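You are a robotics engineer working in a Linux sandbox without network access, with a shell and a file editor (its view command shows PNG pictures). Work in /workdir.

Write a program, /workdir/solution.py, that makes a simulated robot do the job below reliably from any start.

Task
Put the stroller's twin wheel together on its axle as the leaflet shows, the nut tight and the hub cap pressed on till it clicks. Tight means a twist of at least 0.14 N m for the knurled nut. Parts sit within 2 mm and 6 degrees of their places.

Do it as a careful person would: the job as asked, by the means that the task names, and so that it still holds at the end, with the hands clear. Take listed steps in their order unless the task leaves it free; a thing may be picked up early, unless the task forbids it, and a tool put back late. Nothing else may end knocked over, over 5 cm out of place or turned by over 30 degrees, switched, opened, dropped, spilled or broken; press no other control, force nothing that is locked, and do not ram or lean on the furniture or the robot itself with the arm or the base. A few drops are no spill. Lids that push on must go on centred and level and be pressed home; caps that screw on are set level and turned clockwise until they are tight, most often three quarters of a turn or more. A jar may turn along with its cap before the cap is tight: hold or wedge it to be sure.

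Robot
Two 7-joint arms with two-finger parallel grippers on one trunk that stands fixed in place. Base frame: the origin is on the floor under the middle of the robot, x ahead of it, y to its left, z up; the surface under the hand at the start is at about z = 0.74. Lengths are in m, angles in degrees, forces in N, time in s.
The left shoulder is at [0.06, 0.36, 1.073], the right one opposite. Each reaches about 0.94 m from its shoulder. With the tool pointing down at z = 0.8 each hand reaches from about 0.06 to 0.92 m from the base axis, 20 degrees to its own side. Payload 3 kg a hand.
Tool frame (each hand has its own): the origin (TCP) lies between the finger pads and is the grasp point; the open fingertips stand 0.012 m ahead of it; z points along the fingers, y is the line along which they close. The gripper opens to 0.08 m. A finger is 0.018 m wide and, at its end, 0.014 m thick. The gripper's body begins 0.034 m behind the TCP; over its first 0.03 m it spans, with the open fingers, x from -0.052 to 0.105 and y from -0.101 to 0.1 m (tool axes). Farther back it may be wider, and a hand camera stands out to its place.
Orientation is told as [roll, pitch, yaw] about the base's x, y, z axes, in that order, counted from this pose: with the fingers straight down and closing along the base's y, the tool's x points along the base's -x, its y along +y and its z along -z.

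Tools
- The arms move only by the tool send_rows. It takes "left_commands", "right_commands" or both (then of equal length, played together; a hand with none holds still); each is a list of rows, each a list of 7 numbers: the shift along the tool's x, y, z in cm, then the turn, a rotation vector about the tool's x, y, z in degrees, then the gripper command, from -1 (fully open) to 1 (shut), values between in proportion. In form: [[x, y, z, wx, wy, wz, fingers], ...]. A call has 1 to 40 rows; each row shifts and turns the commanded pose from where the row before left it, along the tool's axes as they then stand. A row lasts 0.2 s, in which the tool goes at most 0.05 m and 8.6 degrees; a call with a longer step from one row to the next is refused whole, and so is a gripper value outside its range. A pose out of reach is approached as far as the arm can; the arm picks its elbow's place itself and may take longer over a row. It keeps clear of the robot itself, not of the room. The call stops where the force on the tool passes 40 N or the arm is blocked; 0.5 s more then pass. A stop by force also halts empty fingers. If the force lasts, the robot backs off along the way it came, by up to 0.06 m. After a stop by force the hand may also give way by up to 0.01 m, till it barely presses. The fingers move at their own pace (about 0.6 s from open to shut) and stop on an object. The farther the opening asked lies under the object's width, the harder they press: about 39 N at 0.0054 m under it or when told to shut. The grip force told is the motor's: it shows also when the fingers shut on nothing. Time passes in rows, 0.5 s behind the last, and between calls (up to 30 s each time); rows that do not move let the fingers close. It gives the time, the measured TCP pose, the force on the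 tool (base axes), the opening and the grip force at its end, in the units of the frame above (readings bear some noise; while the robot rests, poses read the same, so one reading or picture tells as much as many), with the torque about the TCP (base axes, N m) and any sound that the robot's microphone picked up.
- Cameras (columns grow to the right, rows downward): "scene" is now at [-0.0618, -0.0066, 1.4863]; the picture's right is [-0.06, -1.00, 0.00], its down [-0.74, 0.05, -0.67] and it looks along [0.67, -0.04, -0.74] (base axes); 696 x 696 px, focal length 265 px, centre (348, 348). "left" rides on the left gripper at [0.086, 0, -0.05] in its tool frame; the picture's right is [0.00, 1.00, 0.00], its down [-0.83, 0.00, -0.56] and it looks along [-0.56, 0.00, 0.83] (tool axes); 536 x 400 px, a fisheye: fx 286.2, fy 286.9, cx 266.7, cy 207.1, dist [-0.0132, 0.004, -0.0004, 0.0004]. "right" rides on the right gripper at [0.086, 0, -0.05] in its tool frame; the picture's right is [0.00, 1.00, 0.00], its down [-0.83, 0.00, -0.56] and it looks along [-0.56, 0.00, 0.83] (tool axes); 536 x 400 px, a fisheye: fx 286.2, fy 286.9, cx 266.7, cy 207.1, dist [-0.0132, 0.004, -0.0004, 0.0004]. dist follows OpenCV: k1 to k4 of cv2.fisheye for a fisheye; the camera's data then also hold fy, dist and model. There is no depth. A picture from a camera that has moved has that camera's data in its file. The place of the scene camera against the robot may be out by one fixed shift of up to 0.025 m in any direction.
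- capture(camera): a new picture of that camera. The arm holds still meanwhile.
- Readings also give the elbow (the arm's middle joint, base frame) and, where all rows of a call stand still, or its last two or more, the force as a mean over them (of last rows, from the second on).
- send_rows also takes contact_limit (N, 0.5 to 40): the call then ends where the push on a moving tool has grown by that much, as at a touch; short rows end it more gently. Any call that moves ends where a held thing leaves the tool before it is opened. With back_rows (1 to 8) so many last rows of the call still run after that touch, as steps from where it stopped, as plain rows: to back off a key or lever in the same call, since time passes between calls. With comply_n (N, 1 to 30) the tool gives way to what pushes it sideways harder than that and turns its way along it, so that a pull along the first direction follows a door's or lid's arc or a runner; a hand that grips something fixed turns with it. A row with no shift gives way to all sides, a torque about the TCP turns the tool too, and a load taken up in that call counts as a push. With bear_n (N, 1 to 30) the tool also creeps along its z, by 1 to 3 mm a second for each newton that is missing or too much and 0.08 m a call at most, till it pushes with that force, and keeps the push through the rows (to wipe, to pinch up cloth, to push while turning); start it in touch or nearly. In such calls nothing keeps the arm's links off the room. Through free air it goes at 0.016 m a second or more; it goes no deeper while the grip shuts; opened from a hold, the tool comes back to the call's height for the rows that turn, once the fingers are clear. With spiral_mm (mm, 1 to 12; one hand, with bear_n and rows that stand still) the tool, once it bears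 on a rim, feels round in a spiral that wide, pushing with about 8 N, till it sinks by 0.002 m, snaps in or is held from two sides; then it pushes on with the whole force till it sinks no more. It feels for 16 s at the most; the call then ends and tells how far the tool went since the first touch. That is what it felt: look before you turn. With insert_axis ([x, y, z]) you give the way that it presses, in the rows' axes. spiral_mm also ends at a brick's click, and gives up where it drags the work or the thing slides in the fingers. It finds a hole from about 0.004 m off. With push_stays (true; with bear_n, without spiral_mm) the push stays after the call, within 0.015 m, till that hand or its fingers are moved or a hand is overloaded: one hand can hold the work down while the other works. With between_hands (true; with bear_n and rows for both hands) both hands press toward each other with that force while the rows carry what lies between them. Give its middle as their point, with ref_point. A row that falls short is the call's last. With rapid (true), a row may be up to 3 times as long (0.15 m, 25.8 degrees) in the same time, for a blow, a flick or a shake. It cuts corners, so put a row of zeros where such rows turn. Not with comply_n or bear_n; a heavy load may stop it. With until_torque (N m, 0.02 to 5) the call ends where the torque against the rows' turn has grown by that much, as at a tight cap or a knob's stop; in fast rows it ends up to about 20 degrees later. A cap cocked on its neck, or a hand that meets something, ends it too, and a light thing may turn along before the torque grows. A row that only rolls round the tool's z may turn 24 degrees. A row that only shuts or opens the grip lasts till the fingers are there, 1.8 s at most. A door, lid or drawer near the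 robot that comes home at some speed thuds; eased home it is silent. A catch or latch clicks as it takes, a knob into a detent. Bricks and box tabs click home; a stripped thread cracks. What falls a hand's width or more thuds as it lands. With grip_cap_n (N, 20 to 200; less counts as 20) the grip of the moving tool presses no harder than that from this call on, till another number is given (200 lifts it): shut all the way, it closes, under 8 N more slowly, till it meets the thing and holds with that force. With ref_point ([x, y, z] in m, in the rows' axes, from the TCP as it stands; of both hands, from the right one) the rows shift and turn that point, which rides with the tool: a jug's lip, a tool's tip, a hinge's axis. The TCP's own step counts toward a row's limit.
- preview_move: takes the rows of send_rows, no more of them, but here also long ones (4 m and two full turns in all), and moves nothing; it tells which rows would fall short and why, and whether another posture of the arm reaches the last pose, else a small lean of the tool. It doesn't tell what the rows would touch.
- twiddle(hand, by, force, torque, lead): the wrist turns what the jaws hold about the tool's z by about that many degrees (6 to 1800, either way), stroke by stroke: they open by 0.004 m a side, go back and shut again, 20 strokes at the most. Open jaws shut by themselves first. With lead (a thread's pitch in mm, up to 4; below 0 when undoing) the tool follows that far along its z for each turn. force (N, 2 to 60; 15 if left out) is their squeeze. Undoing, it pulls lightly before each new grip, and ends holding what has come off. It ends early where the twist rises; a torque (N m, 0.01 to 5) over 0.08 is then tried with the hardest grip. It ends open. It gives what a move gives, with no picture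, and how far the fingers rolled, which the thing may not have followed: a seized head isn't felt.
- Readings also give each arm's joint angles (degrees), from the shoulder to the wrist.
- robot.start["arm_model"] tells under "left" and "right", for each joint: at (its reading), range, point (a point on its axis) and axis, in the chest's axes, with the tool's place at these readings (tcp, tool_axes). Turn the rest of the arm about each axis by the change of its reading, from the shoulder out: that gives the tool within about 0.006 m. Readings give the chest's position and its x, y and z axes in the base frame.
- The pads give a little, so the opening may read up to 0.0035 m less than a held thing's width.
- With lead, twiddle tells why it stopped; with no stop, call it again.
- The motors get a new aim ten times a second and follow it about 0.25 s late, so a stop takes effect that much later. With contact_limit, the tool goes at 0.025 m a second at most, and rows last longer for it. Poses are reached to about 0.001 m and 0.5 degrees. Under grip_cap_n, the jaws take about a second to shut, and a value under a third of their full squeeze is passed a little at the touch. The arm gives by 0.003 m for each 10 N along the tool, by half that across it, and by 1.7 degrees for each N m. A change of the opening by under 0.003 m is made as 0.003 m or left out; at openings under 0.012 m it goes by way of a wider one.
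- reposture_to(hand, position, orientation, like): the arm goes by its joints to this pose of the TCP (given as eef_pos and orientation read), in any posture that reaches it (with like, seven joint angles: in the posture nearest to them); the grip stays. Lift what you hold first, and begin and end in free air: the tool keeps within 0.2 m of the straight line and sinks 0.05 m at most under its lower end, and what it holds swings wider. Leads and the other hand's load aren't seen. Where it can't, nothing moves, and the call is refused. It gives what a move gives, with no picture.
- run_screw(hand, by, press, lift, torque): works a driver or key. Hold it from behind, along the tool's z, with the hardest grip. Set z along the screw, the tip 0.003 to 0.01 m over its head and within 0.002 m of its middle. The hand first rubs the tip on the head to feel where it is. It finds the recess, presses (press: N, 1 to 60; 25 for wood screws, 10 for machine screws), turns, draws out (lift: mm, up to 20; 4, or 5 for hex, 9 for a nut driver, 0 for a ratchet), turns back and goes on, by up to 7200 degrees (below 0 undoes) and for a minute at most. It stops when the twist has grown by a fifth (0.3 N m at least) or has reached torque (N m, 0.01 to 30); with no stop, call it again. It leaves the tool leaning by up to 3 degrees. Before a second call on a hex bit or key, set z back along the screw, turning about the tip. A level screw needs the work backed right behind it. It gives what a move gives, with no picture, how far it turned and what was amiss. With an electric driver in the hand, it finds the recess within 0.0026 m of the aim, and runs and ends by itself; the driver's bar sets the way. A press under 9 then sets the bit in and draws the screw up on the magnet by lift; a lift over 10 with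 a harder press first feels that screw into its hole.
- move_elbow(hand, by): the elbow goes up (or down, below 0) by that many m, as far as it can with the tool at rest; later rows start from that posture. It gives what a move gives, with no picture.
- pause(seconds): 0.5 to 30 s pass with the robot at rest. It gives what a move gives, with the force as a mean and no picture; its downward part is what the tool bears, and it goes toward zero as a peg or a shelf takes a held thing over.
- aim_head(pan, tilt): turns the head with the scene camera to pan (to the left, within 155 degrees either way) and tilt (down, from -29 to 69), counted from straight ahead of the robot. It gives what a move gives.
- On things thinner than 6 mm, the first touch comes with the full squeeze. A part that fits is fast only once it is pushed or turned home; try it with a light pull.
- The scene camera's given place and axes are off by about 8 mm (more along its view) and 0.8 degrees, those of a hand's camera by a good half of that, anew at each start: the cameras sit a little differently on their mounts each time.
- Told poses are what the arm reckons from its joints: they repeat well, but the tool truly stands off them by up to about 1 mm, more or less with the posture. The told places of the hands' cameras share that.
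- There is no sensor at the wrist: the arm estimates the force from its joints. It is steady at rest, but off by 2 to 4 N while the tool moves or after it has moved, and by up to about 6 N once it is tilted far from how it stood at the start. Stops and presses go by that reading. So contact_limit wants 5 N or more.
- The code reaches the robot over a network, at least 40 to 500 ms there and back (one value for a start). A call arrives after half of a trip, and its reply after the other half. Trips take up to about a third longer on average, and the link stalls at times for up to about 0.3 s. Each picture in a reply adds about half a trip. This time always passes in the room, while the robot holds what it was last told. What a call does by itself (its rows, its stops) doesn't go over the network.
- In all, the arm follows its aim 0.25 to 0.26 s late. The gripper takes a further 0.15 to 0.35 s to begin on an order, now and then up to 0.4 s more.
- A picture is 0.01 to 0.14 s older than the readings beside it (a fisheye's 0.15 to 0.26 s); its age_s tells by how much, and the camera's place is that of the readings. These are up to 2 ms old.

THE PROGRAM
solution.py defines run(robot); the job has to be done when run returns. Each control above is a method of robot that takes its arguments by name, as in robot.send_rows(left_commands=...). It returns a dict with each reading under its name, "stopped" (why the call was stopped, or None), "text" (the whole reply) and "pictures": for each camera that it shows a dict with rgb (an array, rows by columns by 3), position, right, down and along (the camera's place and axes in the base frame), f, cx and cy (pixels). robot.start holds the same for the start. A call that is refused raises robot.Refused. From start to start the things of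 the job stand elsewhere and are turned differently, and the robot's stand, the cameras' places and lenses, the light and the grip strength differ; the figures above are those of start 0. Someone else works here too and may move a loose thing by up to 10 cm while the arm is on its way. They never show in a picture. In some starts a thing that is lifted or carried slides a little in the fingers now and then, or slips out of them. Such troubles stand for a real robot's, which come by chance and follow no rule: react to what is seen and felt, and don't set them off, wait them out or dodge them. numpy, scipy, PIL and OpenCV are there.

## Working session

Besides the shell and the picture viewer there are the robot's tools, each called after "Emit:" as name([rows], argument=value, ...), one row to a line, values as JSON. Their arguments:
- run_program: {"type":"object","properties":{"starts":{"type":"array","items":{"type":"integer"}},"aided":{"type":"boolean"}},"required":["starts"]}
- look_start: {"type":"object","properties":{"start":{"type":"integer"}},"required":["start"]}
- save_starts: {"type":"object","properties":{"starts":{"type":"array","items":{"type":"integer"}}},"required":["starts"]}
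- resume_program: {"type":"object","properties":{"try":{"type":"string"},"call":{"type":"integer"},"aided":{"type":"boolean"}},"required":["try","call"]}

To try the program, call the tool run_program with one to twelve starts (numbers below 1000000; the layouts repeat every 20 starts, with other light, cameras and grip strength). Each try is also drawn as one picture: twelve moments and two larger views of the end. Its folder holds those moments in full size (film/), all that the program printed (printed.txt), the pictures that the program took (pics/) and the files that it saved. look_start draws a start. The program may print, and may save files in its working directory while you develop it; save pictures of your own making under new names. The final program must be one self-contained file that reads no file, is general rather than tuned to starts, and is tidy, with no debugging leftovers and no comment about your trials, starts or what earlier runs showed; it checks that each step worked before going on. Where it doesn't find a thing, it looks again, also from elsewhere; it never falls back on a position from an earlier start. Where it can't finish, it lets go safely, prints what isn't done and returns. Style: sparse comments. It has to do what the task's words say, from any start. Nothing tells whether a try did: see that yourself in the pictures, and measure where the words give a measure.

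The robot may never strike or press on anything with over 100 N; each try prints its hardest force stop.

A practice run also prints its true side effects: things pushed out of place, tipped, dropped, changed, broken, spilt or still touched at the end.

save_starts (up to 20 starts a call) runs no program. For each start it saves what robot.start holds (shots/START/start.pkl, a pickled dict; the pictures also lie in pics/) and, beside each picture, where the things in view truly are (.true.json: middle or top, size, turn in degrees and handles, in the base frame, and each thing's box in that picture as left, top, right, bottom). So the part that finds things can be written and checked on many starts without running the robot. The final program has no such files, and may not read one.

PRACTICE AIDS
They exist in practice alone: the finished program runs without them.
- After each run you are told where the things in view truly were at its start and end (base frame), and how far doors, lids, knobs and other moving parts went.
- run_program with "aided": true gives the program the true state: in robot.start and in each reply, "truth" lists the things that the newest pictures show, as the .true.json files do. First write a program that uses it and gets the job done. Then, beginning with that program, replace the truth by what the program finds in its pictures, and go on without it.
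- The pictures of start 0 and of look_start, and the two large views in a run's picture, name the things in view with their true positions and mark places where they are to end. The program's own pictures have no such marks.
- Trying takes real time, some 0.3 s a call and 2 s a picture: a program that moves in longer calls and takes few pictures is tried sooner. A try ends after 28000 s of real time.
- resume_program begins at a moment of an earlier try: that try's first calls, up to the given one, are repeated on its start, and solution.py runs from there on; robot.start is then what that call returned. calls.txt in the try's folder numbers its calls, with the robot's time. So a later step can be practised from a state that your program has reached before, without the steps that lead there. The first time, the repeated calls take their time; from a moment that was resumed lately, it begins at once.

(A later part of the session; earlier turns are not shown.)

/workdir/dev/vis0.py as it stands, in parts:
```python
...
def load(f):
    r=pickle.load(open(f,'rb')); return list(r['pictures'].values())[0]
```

```bash
cd /workdir && ls && ls dev runs runs/013_start101 && cat dev/base1.py dev/vis0.py dev/sheet.py
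```

```text
dev
pics
runs
shots
solution.py
start0
dev:
a.png
b.png
base0.py
base1.py
c.png
l0.png
l1.png
l2.png
l3.png
l4.png
l5.png
lay.py
m0.png
m1.png
m2.png
m3.png
m4.png
mont.py
mont2.py
sheet.py
vis0.py

runs:
002_start13
003_start6
004_start9
005_start0
006_start0
007_start0
008_start0
009_start0
010_start0
011_start0
012_start0
013_start101
013_start102
013_start103
013_start106
013_start108
013_start109
013_start113
013_start114
013_start115
013_start119

runs/013_start101:
calls.txt
data.pkl
film
film.png
pics
printed.txt
solution.py
import numpy as np, cv2, pickle
from scipy.spatial.transform import Rotation as Rot
R0 = np.diag([-1.0, 1.0, -1.0])
def ori(roll=0, pitch=0, yaw=0):
    return Rot.from_euler('xyz', [roll, pitch, yaw], degrees=True).as_matrix() @ R0
class Bot:
    def __init__(s, robot):
        s.r = robot; s.last = robot.start; s.n=0
        s.grip = {h: (1 if s.last[h+'_grasp_force']>5 else 1-s.last[h+'_grip_width']/0.04) for h in ('left','right')}
        s.cmd={h:s.pose(h) for h in s.grip}
    def pose(s, h):
        return np.array(s.last[h+'_eef_pos'], float), ori(*s.last[h+'_orientation'])
    def rows(s, h, p, R, step=0.04, turn=8):
        p0, Ra = s.cmd[h]
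        rv = Rot.from_matrix(Ra.T @ R).as_rotvec()
        n = int(max(1, np.ceil(np.linalg.norm(p-p0)/step), np.ceil(np.degrees(np.linalg.norm(rv))/turn)))
        out = []; Rc = Ra
        for i in range(n):
            out.append([*(100*Rc.T @ (p-p0)/n), *np.degrees(rv/n), np.clip(s.grip[h],-1,1)])
            Rc = Rc @ Rot.from_rotvec(rv/n).as_matrix()
        return [[float(v) for v in r] for r in out]
    def say(s,tag,h):
        L=s.last
        extra={k:v for k,v in L.items() if not any(k.startswith(x) for x in('left','right','chest','head','time','text','stopped','truth','pictures','arm_model'))}
        print(f"{L['time_s']:6.1f} {tag} {h[0]}",L[h+'_eef_pos'],L[h+'_orientation'],'F',L[h+'_wrist_force'],'w',L[h+'_grip_width'],L[h+'_grasp_force'],L['stopped'] or '',extra or '')
    def move(s, h, p, R=None, step=0.04, turn=8, w=None, tag=None, **kw):
        p=np.array(p,float); R=s.cmd[h][1] if R is None else R
        if w is not None: s.grip[h]=1-w/0.04
        s.last = s.r.send_rows(**{h+'_commands': s.rows(h, p, R, step, turn)}, **kw)
        q,Rq = s.pose(h)
        s.cmd[h]=(p,R)
        if s.last['stopped'] or np.linalg.norm(q-p)>0.002 or 'bear_n' in kw:
            s.cmd[h]=(q,Rq); tag=tag or 'off %s'%np.round(p,4)
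        if tag: s.say(tag,h)
        return s.last
    def settle(s,h,p,R=None,tol=0.0003):
        p=np.array(p,float)
        s.move(h,p,R,step=0.02)
        for i in range(6):
            e=p-s.pose(h)[0]
            if np.linalg.norm(e[:2])<tol: break
            s.move(h,s.cmd[h][0]+0.7*e)
    def jaws(s,h,w,tag=None,**kw): return s.move(h,s.cmd[h][0],w=w,tag=tag,**kw)
    def snap(s, cam, name=None):
        rep = s.r.capture(camera=cam)
        s.n+=1
        rep['pose']=s.pose(cam) if cam!='scene' else None; rep['last']=s.last
        pickle.dump(rep, open(f'shot_{s.n:02d}_{name or ""}.pkl','wb'))
        s.truth=rep.get('truth',[])
        return rep
    def tell(s,name):
        for t in s.truth:
            if t['name']==name: print('     truth',name,t['centre'],'tilt',t['tilt'],'yaw',t['yaw'],t['foot_top_z'])
PARK={'left':[0.40,0.42,1.0],'right':[0.40,-0.42,1.0]}
import numpy as np, cv2, pickle
from scipy.spatial.transform import Rotation as Rot
class View:
    def __init__(s,pic,fix=np.zeros(6)):
        s.pic=pic; s.rgb=pic['rgb'].astype(np.float32)
        s.R0=np.array([pic['right'],pic['down'],pic['along']]).T; s.p0=np.array(pic['position'])
        s.set(fix)
    def set(s,fix):
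        s.R=s.R0@Rot.from_rotvec(fix[3:]).as_matrix(); s.p=s.p0+s.R0@fix[:3]
    def project(s,P):
        q=(np.asarray(P)-s.p)@s.R; r=np.hypot(q[...,0],q[...,1])+1e-12; t=np.arctan2(r,q[...,2]); k=s.pic['dist']; t2=t*t
        d=t*(1+t2*(k[0]+t2*(k[1]+t2*(k[2]+t2*k[3]))))/r
        return np.stack([s.pic['f']*d*q[...,0]+s.pic['cx'],s.pic['fy']*d*q[...,1]+s.pic['cy']],-1)
    def plan(s,c,half,px,z):
        n=int(2*half/px); g=(np.arange(n)-(n-1)/2)*px
        X,Y=np.meshgrid(c[0]-g,c[1]-g,indexing='ij'); uv=s.project(np.stack([X,Y,X*0+z],-1)).astype(np.float32)
        return cv2.remap(s.pic['rgb'],uv[...,0],uv[...,1],cv2.INTER_CUBIC)
def load(f):
    r=pickle.load(open(f,'rb')); return list(r['pictures'].values())[0]
import sys,cv2,pickle,numpy as np,os
def load(f):
    if f.endswith('.pkl'):
        r=pickle.load(open(f,'rb'))
        p=list(r['pictures'].values())[0] if 'pictures' in r else r
        return p['rgb'][:,:,::-1].copy()
    return cv2.imread(f)
out,cols,sc=sys.argv[1],int(sys.argv[2]),float(sys.argv[3])
ims=[]
for f in sys.argv[4:]:
    a=cv2.resize(load(f),None,fx=sc,fy=sc,interpolation=cv2.INTER_CUBIC if sc>1 else cv2.INTER_AREA)
    cv2.putText(a,os.path.basename(f)[:-4],(5,18),0,0.55,(0,255,255),1)
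    ims.append(a)
H=max(a.shape[0] for a in ims);W=max(a.shape[1] for a in ims)
ims=[cv2.copyMakeBorder(a,0,H-a.shape[0],0,W-a.shape[1],0) for a in ims]
while len(ims)%cols: ims.append(ims[0]*0)
cv2.imwrite(out,np.vstack([np.hstack(ims[i:i+cols]) for i in range(0,len(ims),cols)]))
```

```bash
cd /workdir && cat solution.py
```

```text
import numpy as np, cv2, pickle
from scipy.spatial.transform import Rotation as Rot
R0 = np.diag([-1.0, 1.0, -1.0])
def ori(roll=0, pitch=0, yaw=0):
    return Rot.from_euler('xyz', [roll, pitch, yaw], degrees=True).as_matrix() @ R0
class Bot:
    def __init__(s, robot):
        s.r = robot; s.last = robot.start; s.n=0
        s.grip = {h: (1 if s.last[h+'_grasp_force']>5 else 1-s.last[h+'_grip_width']/0.04) for h in ('left','right')}
        s.cmd={h:s.pose(h) for h in s.grip}
    def pose(s, h):
        return np.array(s.last[h+'_eef_pos'], float), ori(*s.last[h+'_orientation'])
    def rows(s, h, p, R, step=0.04, turn=8):
        p0, Ra = s.cmd[h]
        rv = Rot.from_matrix(Ra.T @ R).as_rotvec()
        n = int(max(1, np.ceil(np.linalg.norm(p-p0)/step), np.ceil(np.degrees(np.linalg.norm(rv))/turn)))
        out = []; Rc = Ra
        for i in range(n):
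            out.append([*(100*Rc.T @ (p-p0)/n), *np.degrees(rv/n), np.clip(s.grip[h],-1,1)])
            Rc = Rc @ Rot.from_rotvec(rv/n).as_matrix()
        return [[float(v) for v in r] for r in out]
    def say(s,tag,h):
        L=s.last
        extra={k:v for k,v in L.items() if not any(k.startswith(x) for x in('left','right','chest','head','time','text','stopped','truth','pictures','arm_model'))}
        print(f"{L['time_s']:6.1f} {tag} {h[0]}",L[h+'_eef_pos'],L[h+'_orientation'],'F',L[h+'_wrist_force'],'w',L[h+'_grip_width'],L[h+'_grasp_force'],L['stopped'] or '',extra or '')
    def move(s, h, p, R=None, step=0.04, turn=8, w=None, tag=None, **kw):
        p=np.array(p,float); R=s.cmd[h][1] if R is None else R
        if w is not None: s.grip[h]=1-w/0.04
        s.last = s.r.send_rows(**{h+'_commands': s.rows(h, p, R, step, turn)}, **kw)
        q,Rq = s.pose(h)
        s.cmd[h]=(p,R)
        if s.last['stopped'] or np.linalg.norm(q-p)>0.002 or 'bear_n' in kw:
            s.cmd[h]=(q,Rq); tag=tag or 'off %s'%np.round(p,4)
        if tag: s.say(tag,h)
        return s.last
    def settle(s,h,p,R=None,tol=0.0003):
        p=np.array(p,float)
        s.move(h,p,R,step=0.02)
        for i in range(6):
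            e=p-s.pose(h)[0]
            if np.linalg.norm(e[:2])<tol: break
            s.move(h,s.cmd[h][0]+0.7*e)
    def jaws(s,h,w,tag=None,**kw): return s.move(h,s.cmd[h][0],w=w,tag=tag,**kw)
    def snap(s, cam, name=None):
        rep = s.r.capture(camera=cam)
        s.n+=1
        rep['pose']=s.pose(cam) if cam!='scene' else None; rep['last']=s.last
        pickle.dump(rep, open(f'shot_{s.n:02d}_{name or ""}.pkl','wb'))
        s.truth=rep.get('truth',[])
        return rep
    def tell(s,name):
        for t in s.truth:
            if t['name']==name: print('     truth',name,t['centre'],'tilt',t['tilt'],'yaw',t['yaw'],t['foot_top_z'])
PARK={'left':[0.40,0.42,1.0],'right':[0.40,-0.42,1.0]}
def reach(h,p,R):
    d=np.array(p)-0.207*R[:,2]-[0.06,0.36 if h=='left' else -0.36,1.073]
    a=d@R[:,2]; return np.hypot(a,np.sqrt(d@d-a*a)-0.088)
def run(robot):
    b = Bot(robot); D=[]; T={}
    def note(tr):
        for t in tr:
            if 'size' in t: T[(t['name'],tuple(np.round(t['centre'],2)) if t['name'] in('nylon washer','ball bearing') else 0)]=t
    note(robot.start['truth'])
    def snap(h,tag):
        b.last=robot.send_rows(**{h+'_commands':[[0,0,0,0,0,0,b.grip[h]]]})
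        r=robot.capture(camera=h); D.append(dict(tag=tag,hand=h,pic=r['pictures'][h],pose=b.pose(h),truth=r['truth'])); note(r['truth'])
    def turn(h,p,y0,y1):
        for y in np.linspace(y0,y1,int(abs(y1-y0)//120)+2)[1:]: b.move(h,p,ori(0,0,y))
    for h,s,y in (('right',-1,-0.26),('left',1,0.22)):
        b.move(h,[0.66,y,1.0],ori()); snap(h,'far'); b.move(h,[0.40,y,1.02]); snap(h,'near'); b.move(h,PARK[h])
    A=np.array(T['axle wheel',0]['centre']); B=np.array(T['blue work board',0]['centre'])
    touch={}
    for h,s in (('right',-1),('left',1)):
        y0=0
        for yaw,dx,dy,z in ((45,0,0,0.90),(-45,0,0,0.90),(-135,0,0,0.90),(-90,0.0,0.0,1.0),(0,-0.03,0.09,0.96),(0,0.03,-0.09,0.96),(0,0,0,0.90)):
            turn(h,[A[0]+dx,A[1]+dy,z],y0,yaw*s); y0=yaw*s; snap(h,'cal')
        for (name,k),t in list(T.items()):
            c=np.array(t['centre'])
            if name in('axle wheel','blue work board','twin wheel leaflet') or (c[1]>-0.03)!=(h=='left'): continue
            if name in('nylon washer','ball bearing') and c[1]>B[1]+0.27: continue
            p=np.array([c[0],c[1],t['foot_top_z'][1]+0.07])
            if np.hypot(*(c-A)[:2])<0.125 or np.hypot(*(c-A-[0.08,0,0])[:2])<0.12: p[2]=0.86
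            while reach(h,[p[0],p[1],0.9],ori())>0.70 or reach(h,p,ori())>0.70 or p[0]>B[0]+0.11: p[0]-=0.005
            b.move(h,[*b.cmd[h][0][:2],0.9]); b.move(h,[*p[:2],0.9]); b.move(h,p,step=0.02); snap(h,name)
        b.move(h,[*b.cmd[h][0][:2],0.92])
        b.move(h,[B[0]-0.2,0.2*s+0.02,0.92],w=0); b.move(h,[B[0]-0.2,0.2*s+0.02,0.765]); b.move(h,[B[0]-0.2,0.2*s+0.02,0.745],step=0.004,contact_limit=6)
        z1=b.pose(h)[0][2]
        b.last=robot.send_rows(**{h+'_commands':[[0,0,0,0,0,0,1]]*5},bear_n=6); touch[h]=(z1,b.pose(h)[0][2]); b.cmd[h]=b.pose(h)
        b.move(h,[*b.cmd[h][0][:2],0.92],ori(),w=0.08); b.move(h,PARK[h])
    print(touch)
    pickle.dump(dict(views=D,touch=touch,truth=list(T.values()),start=robot.start),open('data.pkl','wb'))
```

```bash
cd /workdir && cat runs/013_start109/printed.txt | head -40; cat runs/013_start109/calls.txt | head -20; python3 -c "
import pickle
d=pickle.load(open('runs/013_start101/data.pkl','rb'))
for t in d['truth']: print(t)
print([ (v['tag'],v['hand']) for v in d['views']])
print(d['start'].keys())
"
```

```text
  10.0 off [0.66 0.22 1.  ] l [0.6206, 0.2854, 1.0791] [-0.1, -0.6, 0.2] F [-0.1, 0.7, -1.7] w 0.08 0.0 stopped in row 3 (left hand): the arm was blocked (hand on something outside); the commanded pose is now the measured one {'the left wrist leant on something, up to 24 N': '', 'stops so far': 1}
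  70.0 off [ 0.458 -0.18   0.765] r [0.456, -0.1802, 0.7652] [0.0, 0.1, -0.1] F [-0.2, -0.1, -2.5] w 0.0 32.6  {'stops so far': 1}
  71.8 off [ 0.458 -0.18   0.745] r [0.4574, -0.1806, 0.7522] [-0.1, 0.0, -0.1] F [0.1, 0.9, 1.9] w 0.0 32.5 stopped in row 6 (right hand): the force on the tool changed by as much as was asked; the commanded pose now lies on the row's line, as far along as the tool got {'stops so far': 1}
  81.3 off [ 0.618 -0.065  0.9  ] l [0.6191, -0.0642, 0.9016] [-0.1, 0.1, 45.3] F [-1.0, 0.2, -2.2] w 0.08 0.1  {'stops so far': 1}
 100.3 off [ 0.648 -0.155  0.96 ] l [0.6466, -0.1567, 0.9599] [0.0, 0.3, -0.3] F [1.1, 0.7, -0.9] w 0.08 0.0  {'stops so far': 1}
 129.9 off [0.458 0.22  0.745] l [0.4582, 0.2199, 0.7524] [-0.2, -0.3, 0.0] F [-0.1, 1.6, -0.4] w 0.0 30.6 stopped in row 6 (left hand): the force on the tool changed by as much as was asked; the commanded pose now lies on the row's line, as far along as the tool got {'stops so far': 1}
 133.3 off [0.4582 0.2198 0.92  ] l [0.4585, 0.2187, 0.9171] [-0.1, 0.1, 0.0] F [-0.8, -0.6, -0.6] w 0.0798 0.0  {'stops so far': 1}
 135.2 off [0.4  0.42 1.  ] l [0.398, 0.4203, 1.001] [-0.3, 0.1, -0.1] F [1.0, -0.5, -2.4] w 0.0798 0.1  {'stops so far': 1}
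{'right': (np.float64(0.7522), np.float64(0.7522)), 'left': (np.float64(0.7524), np.float64(0.7523))}
1 1.4 s send_rows
2 2.2 s send_rows
3 2.4 s capture
4 5.3 s send_rows
5 6.9 s send_rows
6 7.0 s capture
7 8.9 s send_rows
8 10.0 s send_rows
9 10.8 s send_rows
10 10.9 s capture
11 12.9 s send_rows
12 13.7 s send_rows
13 13.9 s capture
14 15.8 s send_rows
15 18.8 s send_rows
16 19.6 s send_rows
17 19.8 s capture
18 22.9 s send_rows
19 23.7 s send_rows
20 23.9 s capture
{'name': 'axle wheel', 'centre': [0.606, -0.086, 0.807], 'size': [0.14, 0.14, 0.114], 'yaw': -99.0, 'tilt': 0, 'foot_top_z': [0.75, 0.864]}
{'name': 'brake ring', 'centre': [0.693, 0.039, 0.754], 'size': [0.052, 0.052, 0.008], 'yaw': 87.0, 'tilt': 0, 'foot_top_z': [0.75, 0.758]}
{'name': 'nylon washer', 'centre': [0.623, 0.16, 0.759], 'size': [0.021, 0.021, 0.003], 'yaw': -90.0, 'tilt': 0, 'foot_top_z': [0.758, 0.761]}
{'name': 'ball bearing', 'centre': [0.693, 0.195, 0.761], 'size': [0.022, 0.022, 0.007], 'yaw': -90.0, 'tilt': 0, 'foot_top_z': [0.758, 0.765]}
{'name': 'spacer sleeve', 'centre': [0.802, 0.23, 0.761], 'size': [0.014, 0.014, 0.022], 'yaw': -105.0, 'tilt': 0, 'foot_top_z': [0.75, 0.772]}
{'name': 'ball bearing', 'centre': [0.693, 0.255, 0.761], 'size': [0.022, 0.022, 0.007], 'yaw': -90.0, 'tilt': 0, 'foot_top_z': [0.758, 0.765]}
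{'name': 'nylon washer', 'centre': [0.623, 0.215, 0.759], 'size': [0.021, 0.021, 0.003], 'yaw': -90.0, 'tilt': 0, 'foot_top_z': [0.758, 0.761]}
{'name': 'loose wheel', 'centre': [0.781, -0.239, 0.763], 'size': [0.14, 0.14, 0.026], 'yaw': 85.0, 'tilt': 0, 'foot_top_z': [0.75, 0.776]}
{'name': 'nylon washer', 'centre': [0.623, 0.27, 0.759], 'size': [0.021, 0.021, 0.003], 'yaw': -90.0, 'tilt': 0, 'foot_top_z': [0.758, 0.761]}
{'name': 'leg bracket', 'centre': [0.796, 0.036, 0.766], 'size': [0.181, 0.038, 0.032], 'yaw': -68.0, 'tilt': 0, 'foot_top_z': [0.75, 0.782]}
{'name': 'knurled nut', 'centre': [0.612, 0.027, 0.756], 'size': [0.028, 0.028, 0.012], 'yaw': 64.0, 'tilt': 0, 'foot_top_z': [0.75, 0.762]}
{'name': 'hub cap', 'centre': [0.548, -0.372, 0.762], 'size': [0.044, 0.044, 0.029], 'yaw': 131.0, 'tilt': 22, 'foot_top_z': [0.736, 0.787]}
{'name': 'blue work board', 'centre': [0.708, -0.065, 0.749], 'size': [0.8, 0.3, 0.018], 'yaw': -90.0, 'tilt': 0, 'foot_top_z': [0.74, 0.758]}
{'name': 'twin wheel leaflet', 'centre': [0.983, -0.093, 0.873], 'size': [0.42, 0.193, 0.265], 'yaw': -93.0, 'tilt': 0, 'foot_top_z': [0.74, 1.005]}
[('far', 'right'), ('near', 'right'), ('far', 'left'), ('near', 'left'), ('cal', 'right'), ('cal', 'right'), ('cal', 'right'), ('cal', 'right'), ('cal', 'right'), ('cal', 'right'), ('cal', 'right'), ('loose wheel', 'right'), ('hub cap', 'right'), ('cal', 'left'), ('cal', 'left'), ('cal', 'left'), ('cal', 'left'), ('cal', 'left'), ('cal', 'left'), ('cal', 'left'), ('brake ring', 'left'), ('nylon washer', 'left'), ('ball bearing', 'left'), ('spacer sleeve', 'left'), ('leg bracket', 'left'), ('knurled nut', 'left')]
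dict_keys(['stopped', 'text', 'time_s', 'left_eef_pos', 'left_orientation', 'left_wrist_force', 'left_moment', 'left_grip_width', 'left_grasp_force', 'left_joint angles', 'left_elbow', 'right_eef_pos', 'right_orientation', 'right_wrist_force', 'right_moment', 'right_grip_width', 'right_grasp_force', 'right_joint angles', 'right_elbow', 'chest position', 'chest axes', 'head pan, tilt', 'truth', 'pictures', 'arm_model'])
```

View /workdir/runs/013_start109/film.png

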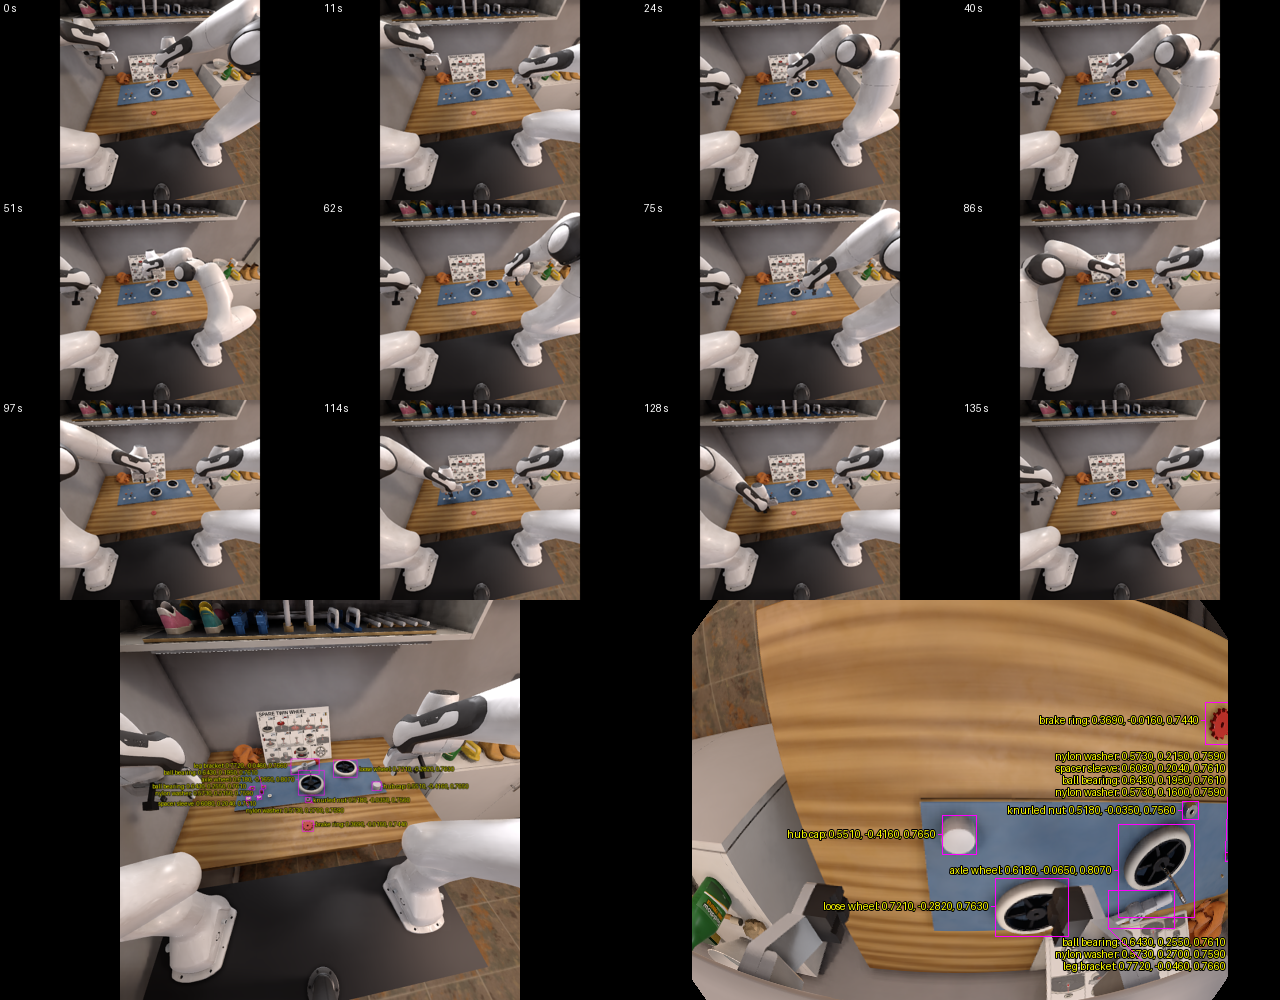

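```bash
cd /workdir && python3 - <<'E'
import pickle,numpy as np,cv2
ims=[]
for i in range(20):
    s=pickle.load(open(f'shots/{i}/start.pkl','rb'))
    p=s['pictures']['scene']
    print(i,s['left_eef_pos'],s['right_eef_pos'],np.round(p['position'],3),s['head pan, tilt'], s['left_orientation'], s['right_orientation'])
    a=p['rgb'][:330,:,::-1].copy()
    R=np.array([p['right'],p['down'],p['along']]).T
    for x,c in ((0.7,(0,0,255)),(0.8,(0,255,0)),(0.9,(255,0,0))):
        P=np.array([[x,y,1.33] for y in np.linspace(-.8,.8,9)])
        q=(P-p['position'])@R; uv=q[:,:2]/q[:,2:]*p['f']+[p['cx'],p['cy']]
        cv2.polylines(a,[uv.round().astype(np.int32)],False,c,1)
    ims.append(a)
cv2.imwrite('dev/a.png',np.vstack([np.hstack([ims[i],ims[j]]) for i,j in ((0,9),(1,2),(3,13))]))
E
```

```text
0 [0.5689, 0.3319, 1.0903] [0.4788, -0.0782, 0.9983] [-0.062 -0.007  1.486] [-3.7, 48.1] [0.0, 0.0, 0.1] [0.0, 0.0, 0.0]
1 [0.5747, 0.3086, 1.0216] [0.58, -0.1268, 1.0058] [-0.049 -0.002  1.506] [-1.0, 37.5] [0.0, 0.0, 0.1] [0.0, 0.1, 0.0]
2 [0.5388, 0.321, 1.0213] [0.5859, -0.164, 1.0083] [-0.067  0.005  1.48 ] [2.9, 51.8] [0.0, -0.1, 0.0] [0.0, -0.1, 0.1]
3 [0.5538, 0.4109, 1.0089] [0.5422, -0.1017, 0.9995] [-0.058  0.005  1.491] [2.7, 45.3] [0.0, 0.1, 0.0] [0.0, 0.0, 0.1]
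4 [0.523, 0.3385, 1.0694] [0.637, -0.1604, 1.0147] [-0.073 -0.003  1.473] [-1.8, 55.8] [0.1, -0.1, 0.0] [0.0, 0.0, 0.0]
5 [0.4135, 0.3535, 1.0389] [0.4826, -0.0467, 1.0163] [-0.063 -0.002  1.485] [-1.3, 48.8] [0.0, 0.0, 0.0] [0.0, 0.0, 0.1]
6 [0.5889, 0.2949, 1.0824] [0.5819, -0.2103, 1.0313] [-6.70e-02 -1.00e-03  1.48e+00] [-0.5, 52.0] [0.0, 0.0, 0.0] [0.0, 0.0, 0.1]
7 [0.497, 0.3098, 1.0227] [0.5483, -0.2104, 1.0059] [-0.065 -0.002  1.482] [-0.9, 50.7] [-0.1, 0.0, 0.2] [0.0, 0.1, 0.0]
8 [0.467, 0.3837, 1.0007] [0.4823, -0.0516, 1.0182] [-0.067 -0.01   1.48 ] [-5.6, 51.4] [0.0, 0.1, 0.0] [0.0, -0.1, 0.1]
9 [0.5116, 0.2169, 1.0957] [0.5648, -0.1605, 1.0908] [-0.065 -0.009  1.483] [-5.2, 50.3] [0.0, 0.0, 0.0] [0.0, 0.0, 0.0]
10 [0.5431, 0.3175, 1.0876] [0.4868, -0.1881, 1.0489] [-0.059 -0.006  1.49 ] [-3.1, 46.0] [0.0, 0.0, 0.0] [-0.1, -0.1, 0.2]
11 [0.5823, 0.3777, 1.0311] [0.5258, -0.2202, 1.0704] [-0.057 -0.02   1.495] [-10.8, 43.2] [0.0, 0.0, 0.0] [0.0, -0.1, 0.1]
12 [0.4997, 0.3044, 1.0832] [0.619, -0.1702, 0.9991] [-0.06  -0.009  1.489] [-5.1, 46.4] [0.0, -0.1, 0.1] [0.0, 0.0, 0.0]
13 [0.4242, 0.2928, 1.0389] [0.5812, -0.1387, 1.0593] [-0.061 -0.007  1.488] [-4.0, 47.4] [0.0, 0.0, 0.1] [-0.1, -0.1, 0.2]
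14 [0.5617, 0.2395, 1.0826] [0.603, -0.2344, 1.0827] [-0.052 -0.017  1.504] [-8.7, 39.0] [0.0, 0.0, 0.1] [0.0, 0.0, 0.0]
15 [0.5067, 0.1952, 1.0885] [0.5001, -0.1352, 1.0295] [-0.066  0.002  1.481] [1.0, 51.2] [-0.1, -0.1, 0.1] [0.0, 0.0, 0.0]
16 [0.5624, 0.3366, 0.997] [0.473, -0.1096, 1.0692] [-0.063 -0.01   1.485] [-5.4, 48.8] [0.0, -0.1, 0.2] [0.0, 0.0, 0.0]
17 [0.5832, 0.3138, 1.0887] [0.5784, -0.1804, 1.0941] [-0.059 -0.016  1.492] [-8.5, 45.1] [0.0, 0.0, 0.0] [0.0, 0.0, -0.2]
18 [0.5476, 0.2896, 1.0641] [0.6045, -0.2108, 1.0741] [-0.061 -0.01   1.487] [-5.7, 47.5] [0.0, 0.0, 0.1] [0.0, 0.1, 0.0]
19 [0.5545, 0.3346, 1.0585] [0.6376, -0.1851, 1.04] [-0.05  -0.017  1.508] [-8.6, 36.6] [0.0, 0.0, 0.0] [0.0, -0.1, 0.0]
```

View /workdir/dev/a.png

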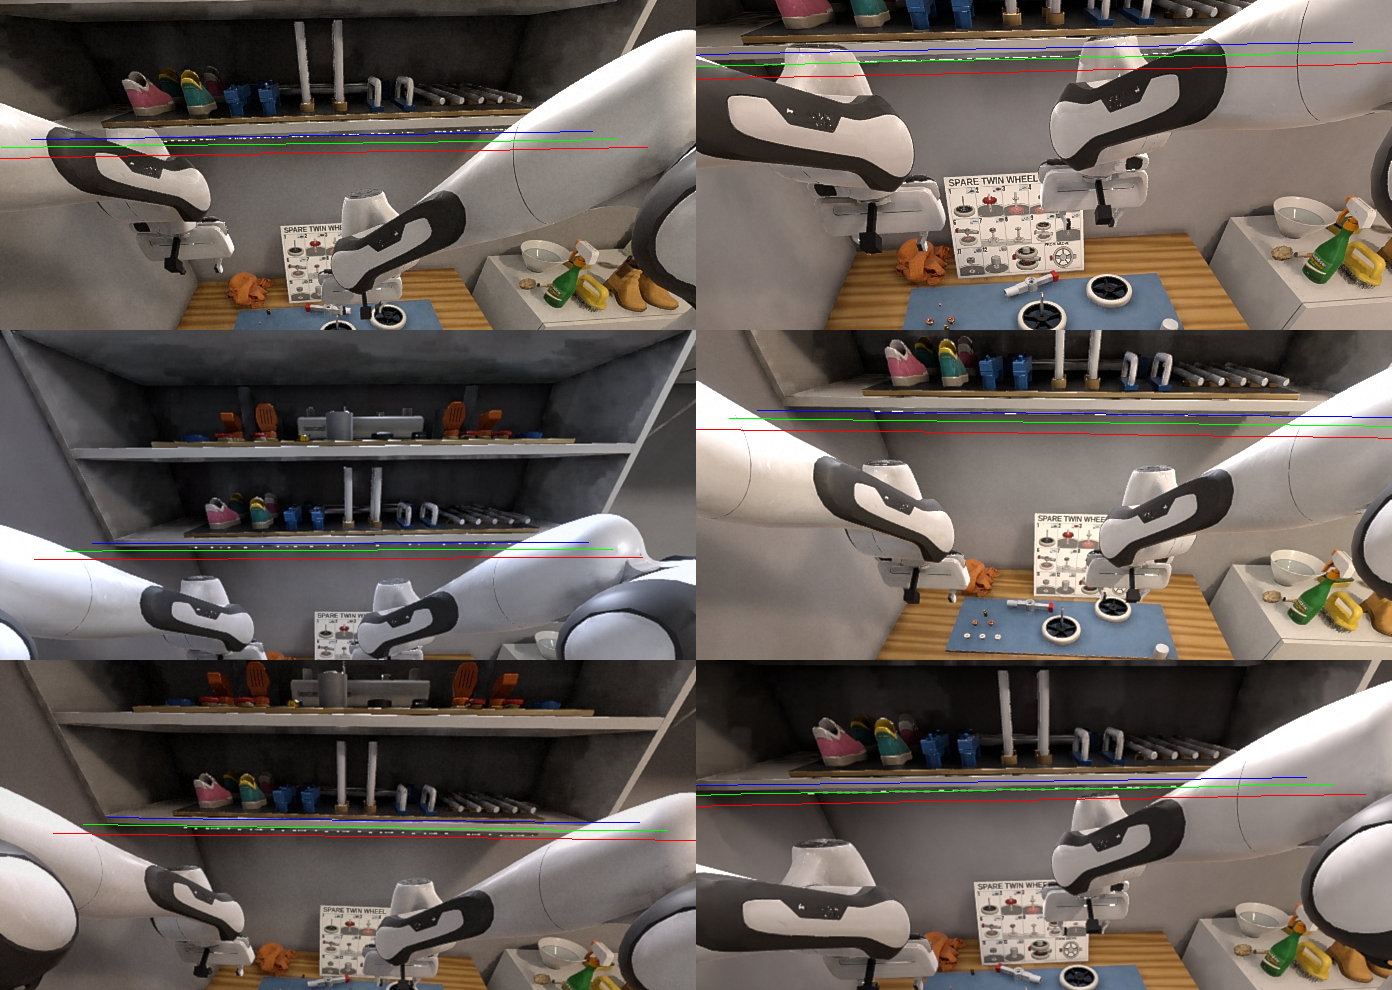

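```bash
cd /workdir && python3 - <<'E'
import pickle,numpy as np,cv2
d=pickle.load(open('runs/013_start101/data.pkl','rb'))
ims=[]
for v in d['views']:
    a=v['pic']['rgb'][:,:,::-1].copy(); cv2.putText(a,v['tag']+' '+v['hand'],(5,18),0,0.55,(0,255,255),1); ims.append(a)
sel=[0,1,2,3,4,5,6,7,10]
cv2.imwrite('dev/a.png',np.vstack([np.hstack([ims[i] for i in sel[k:k+3]]) for k in (0,3,6)]))
sel=[11,12,20,21,22,23,24,25,19]
cv2.imwrite('dev/b.png',np.vstack([np.hstack([ims[i] for i in sel[k:k+3]]) for k in (0,3,6)]))
E
```

```text
(no output)
```

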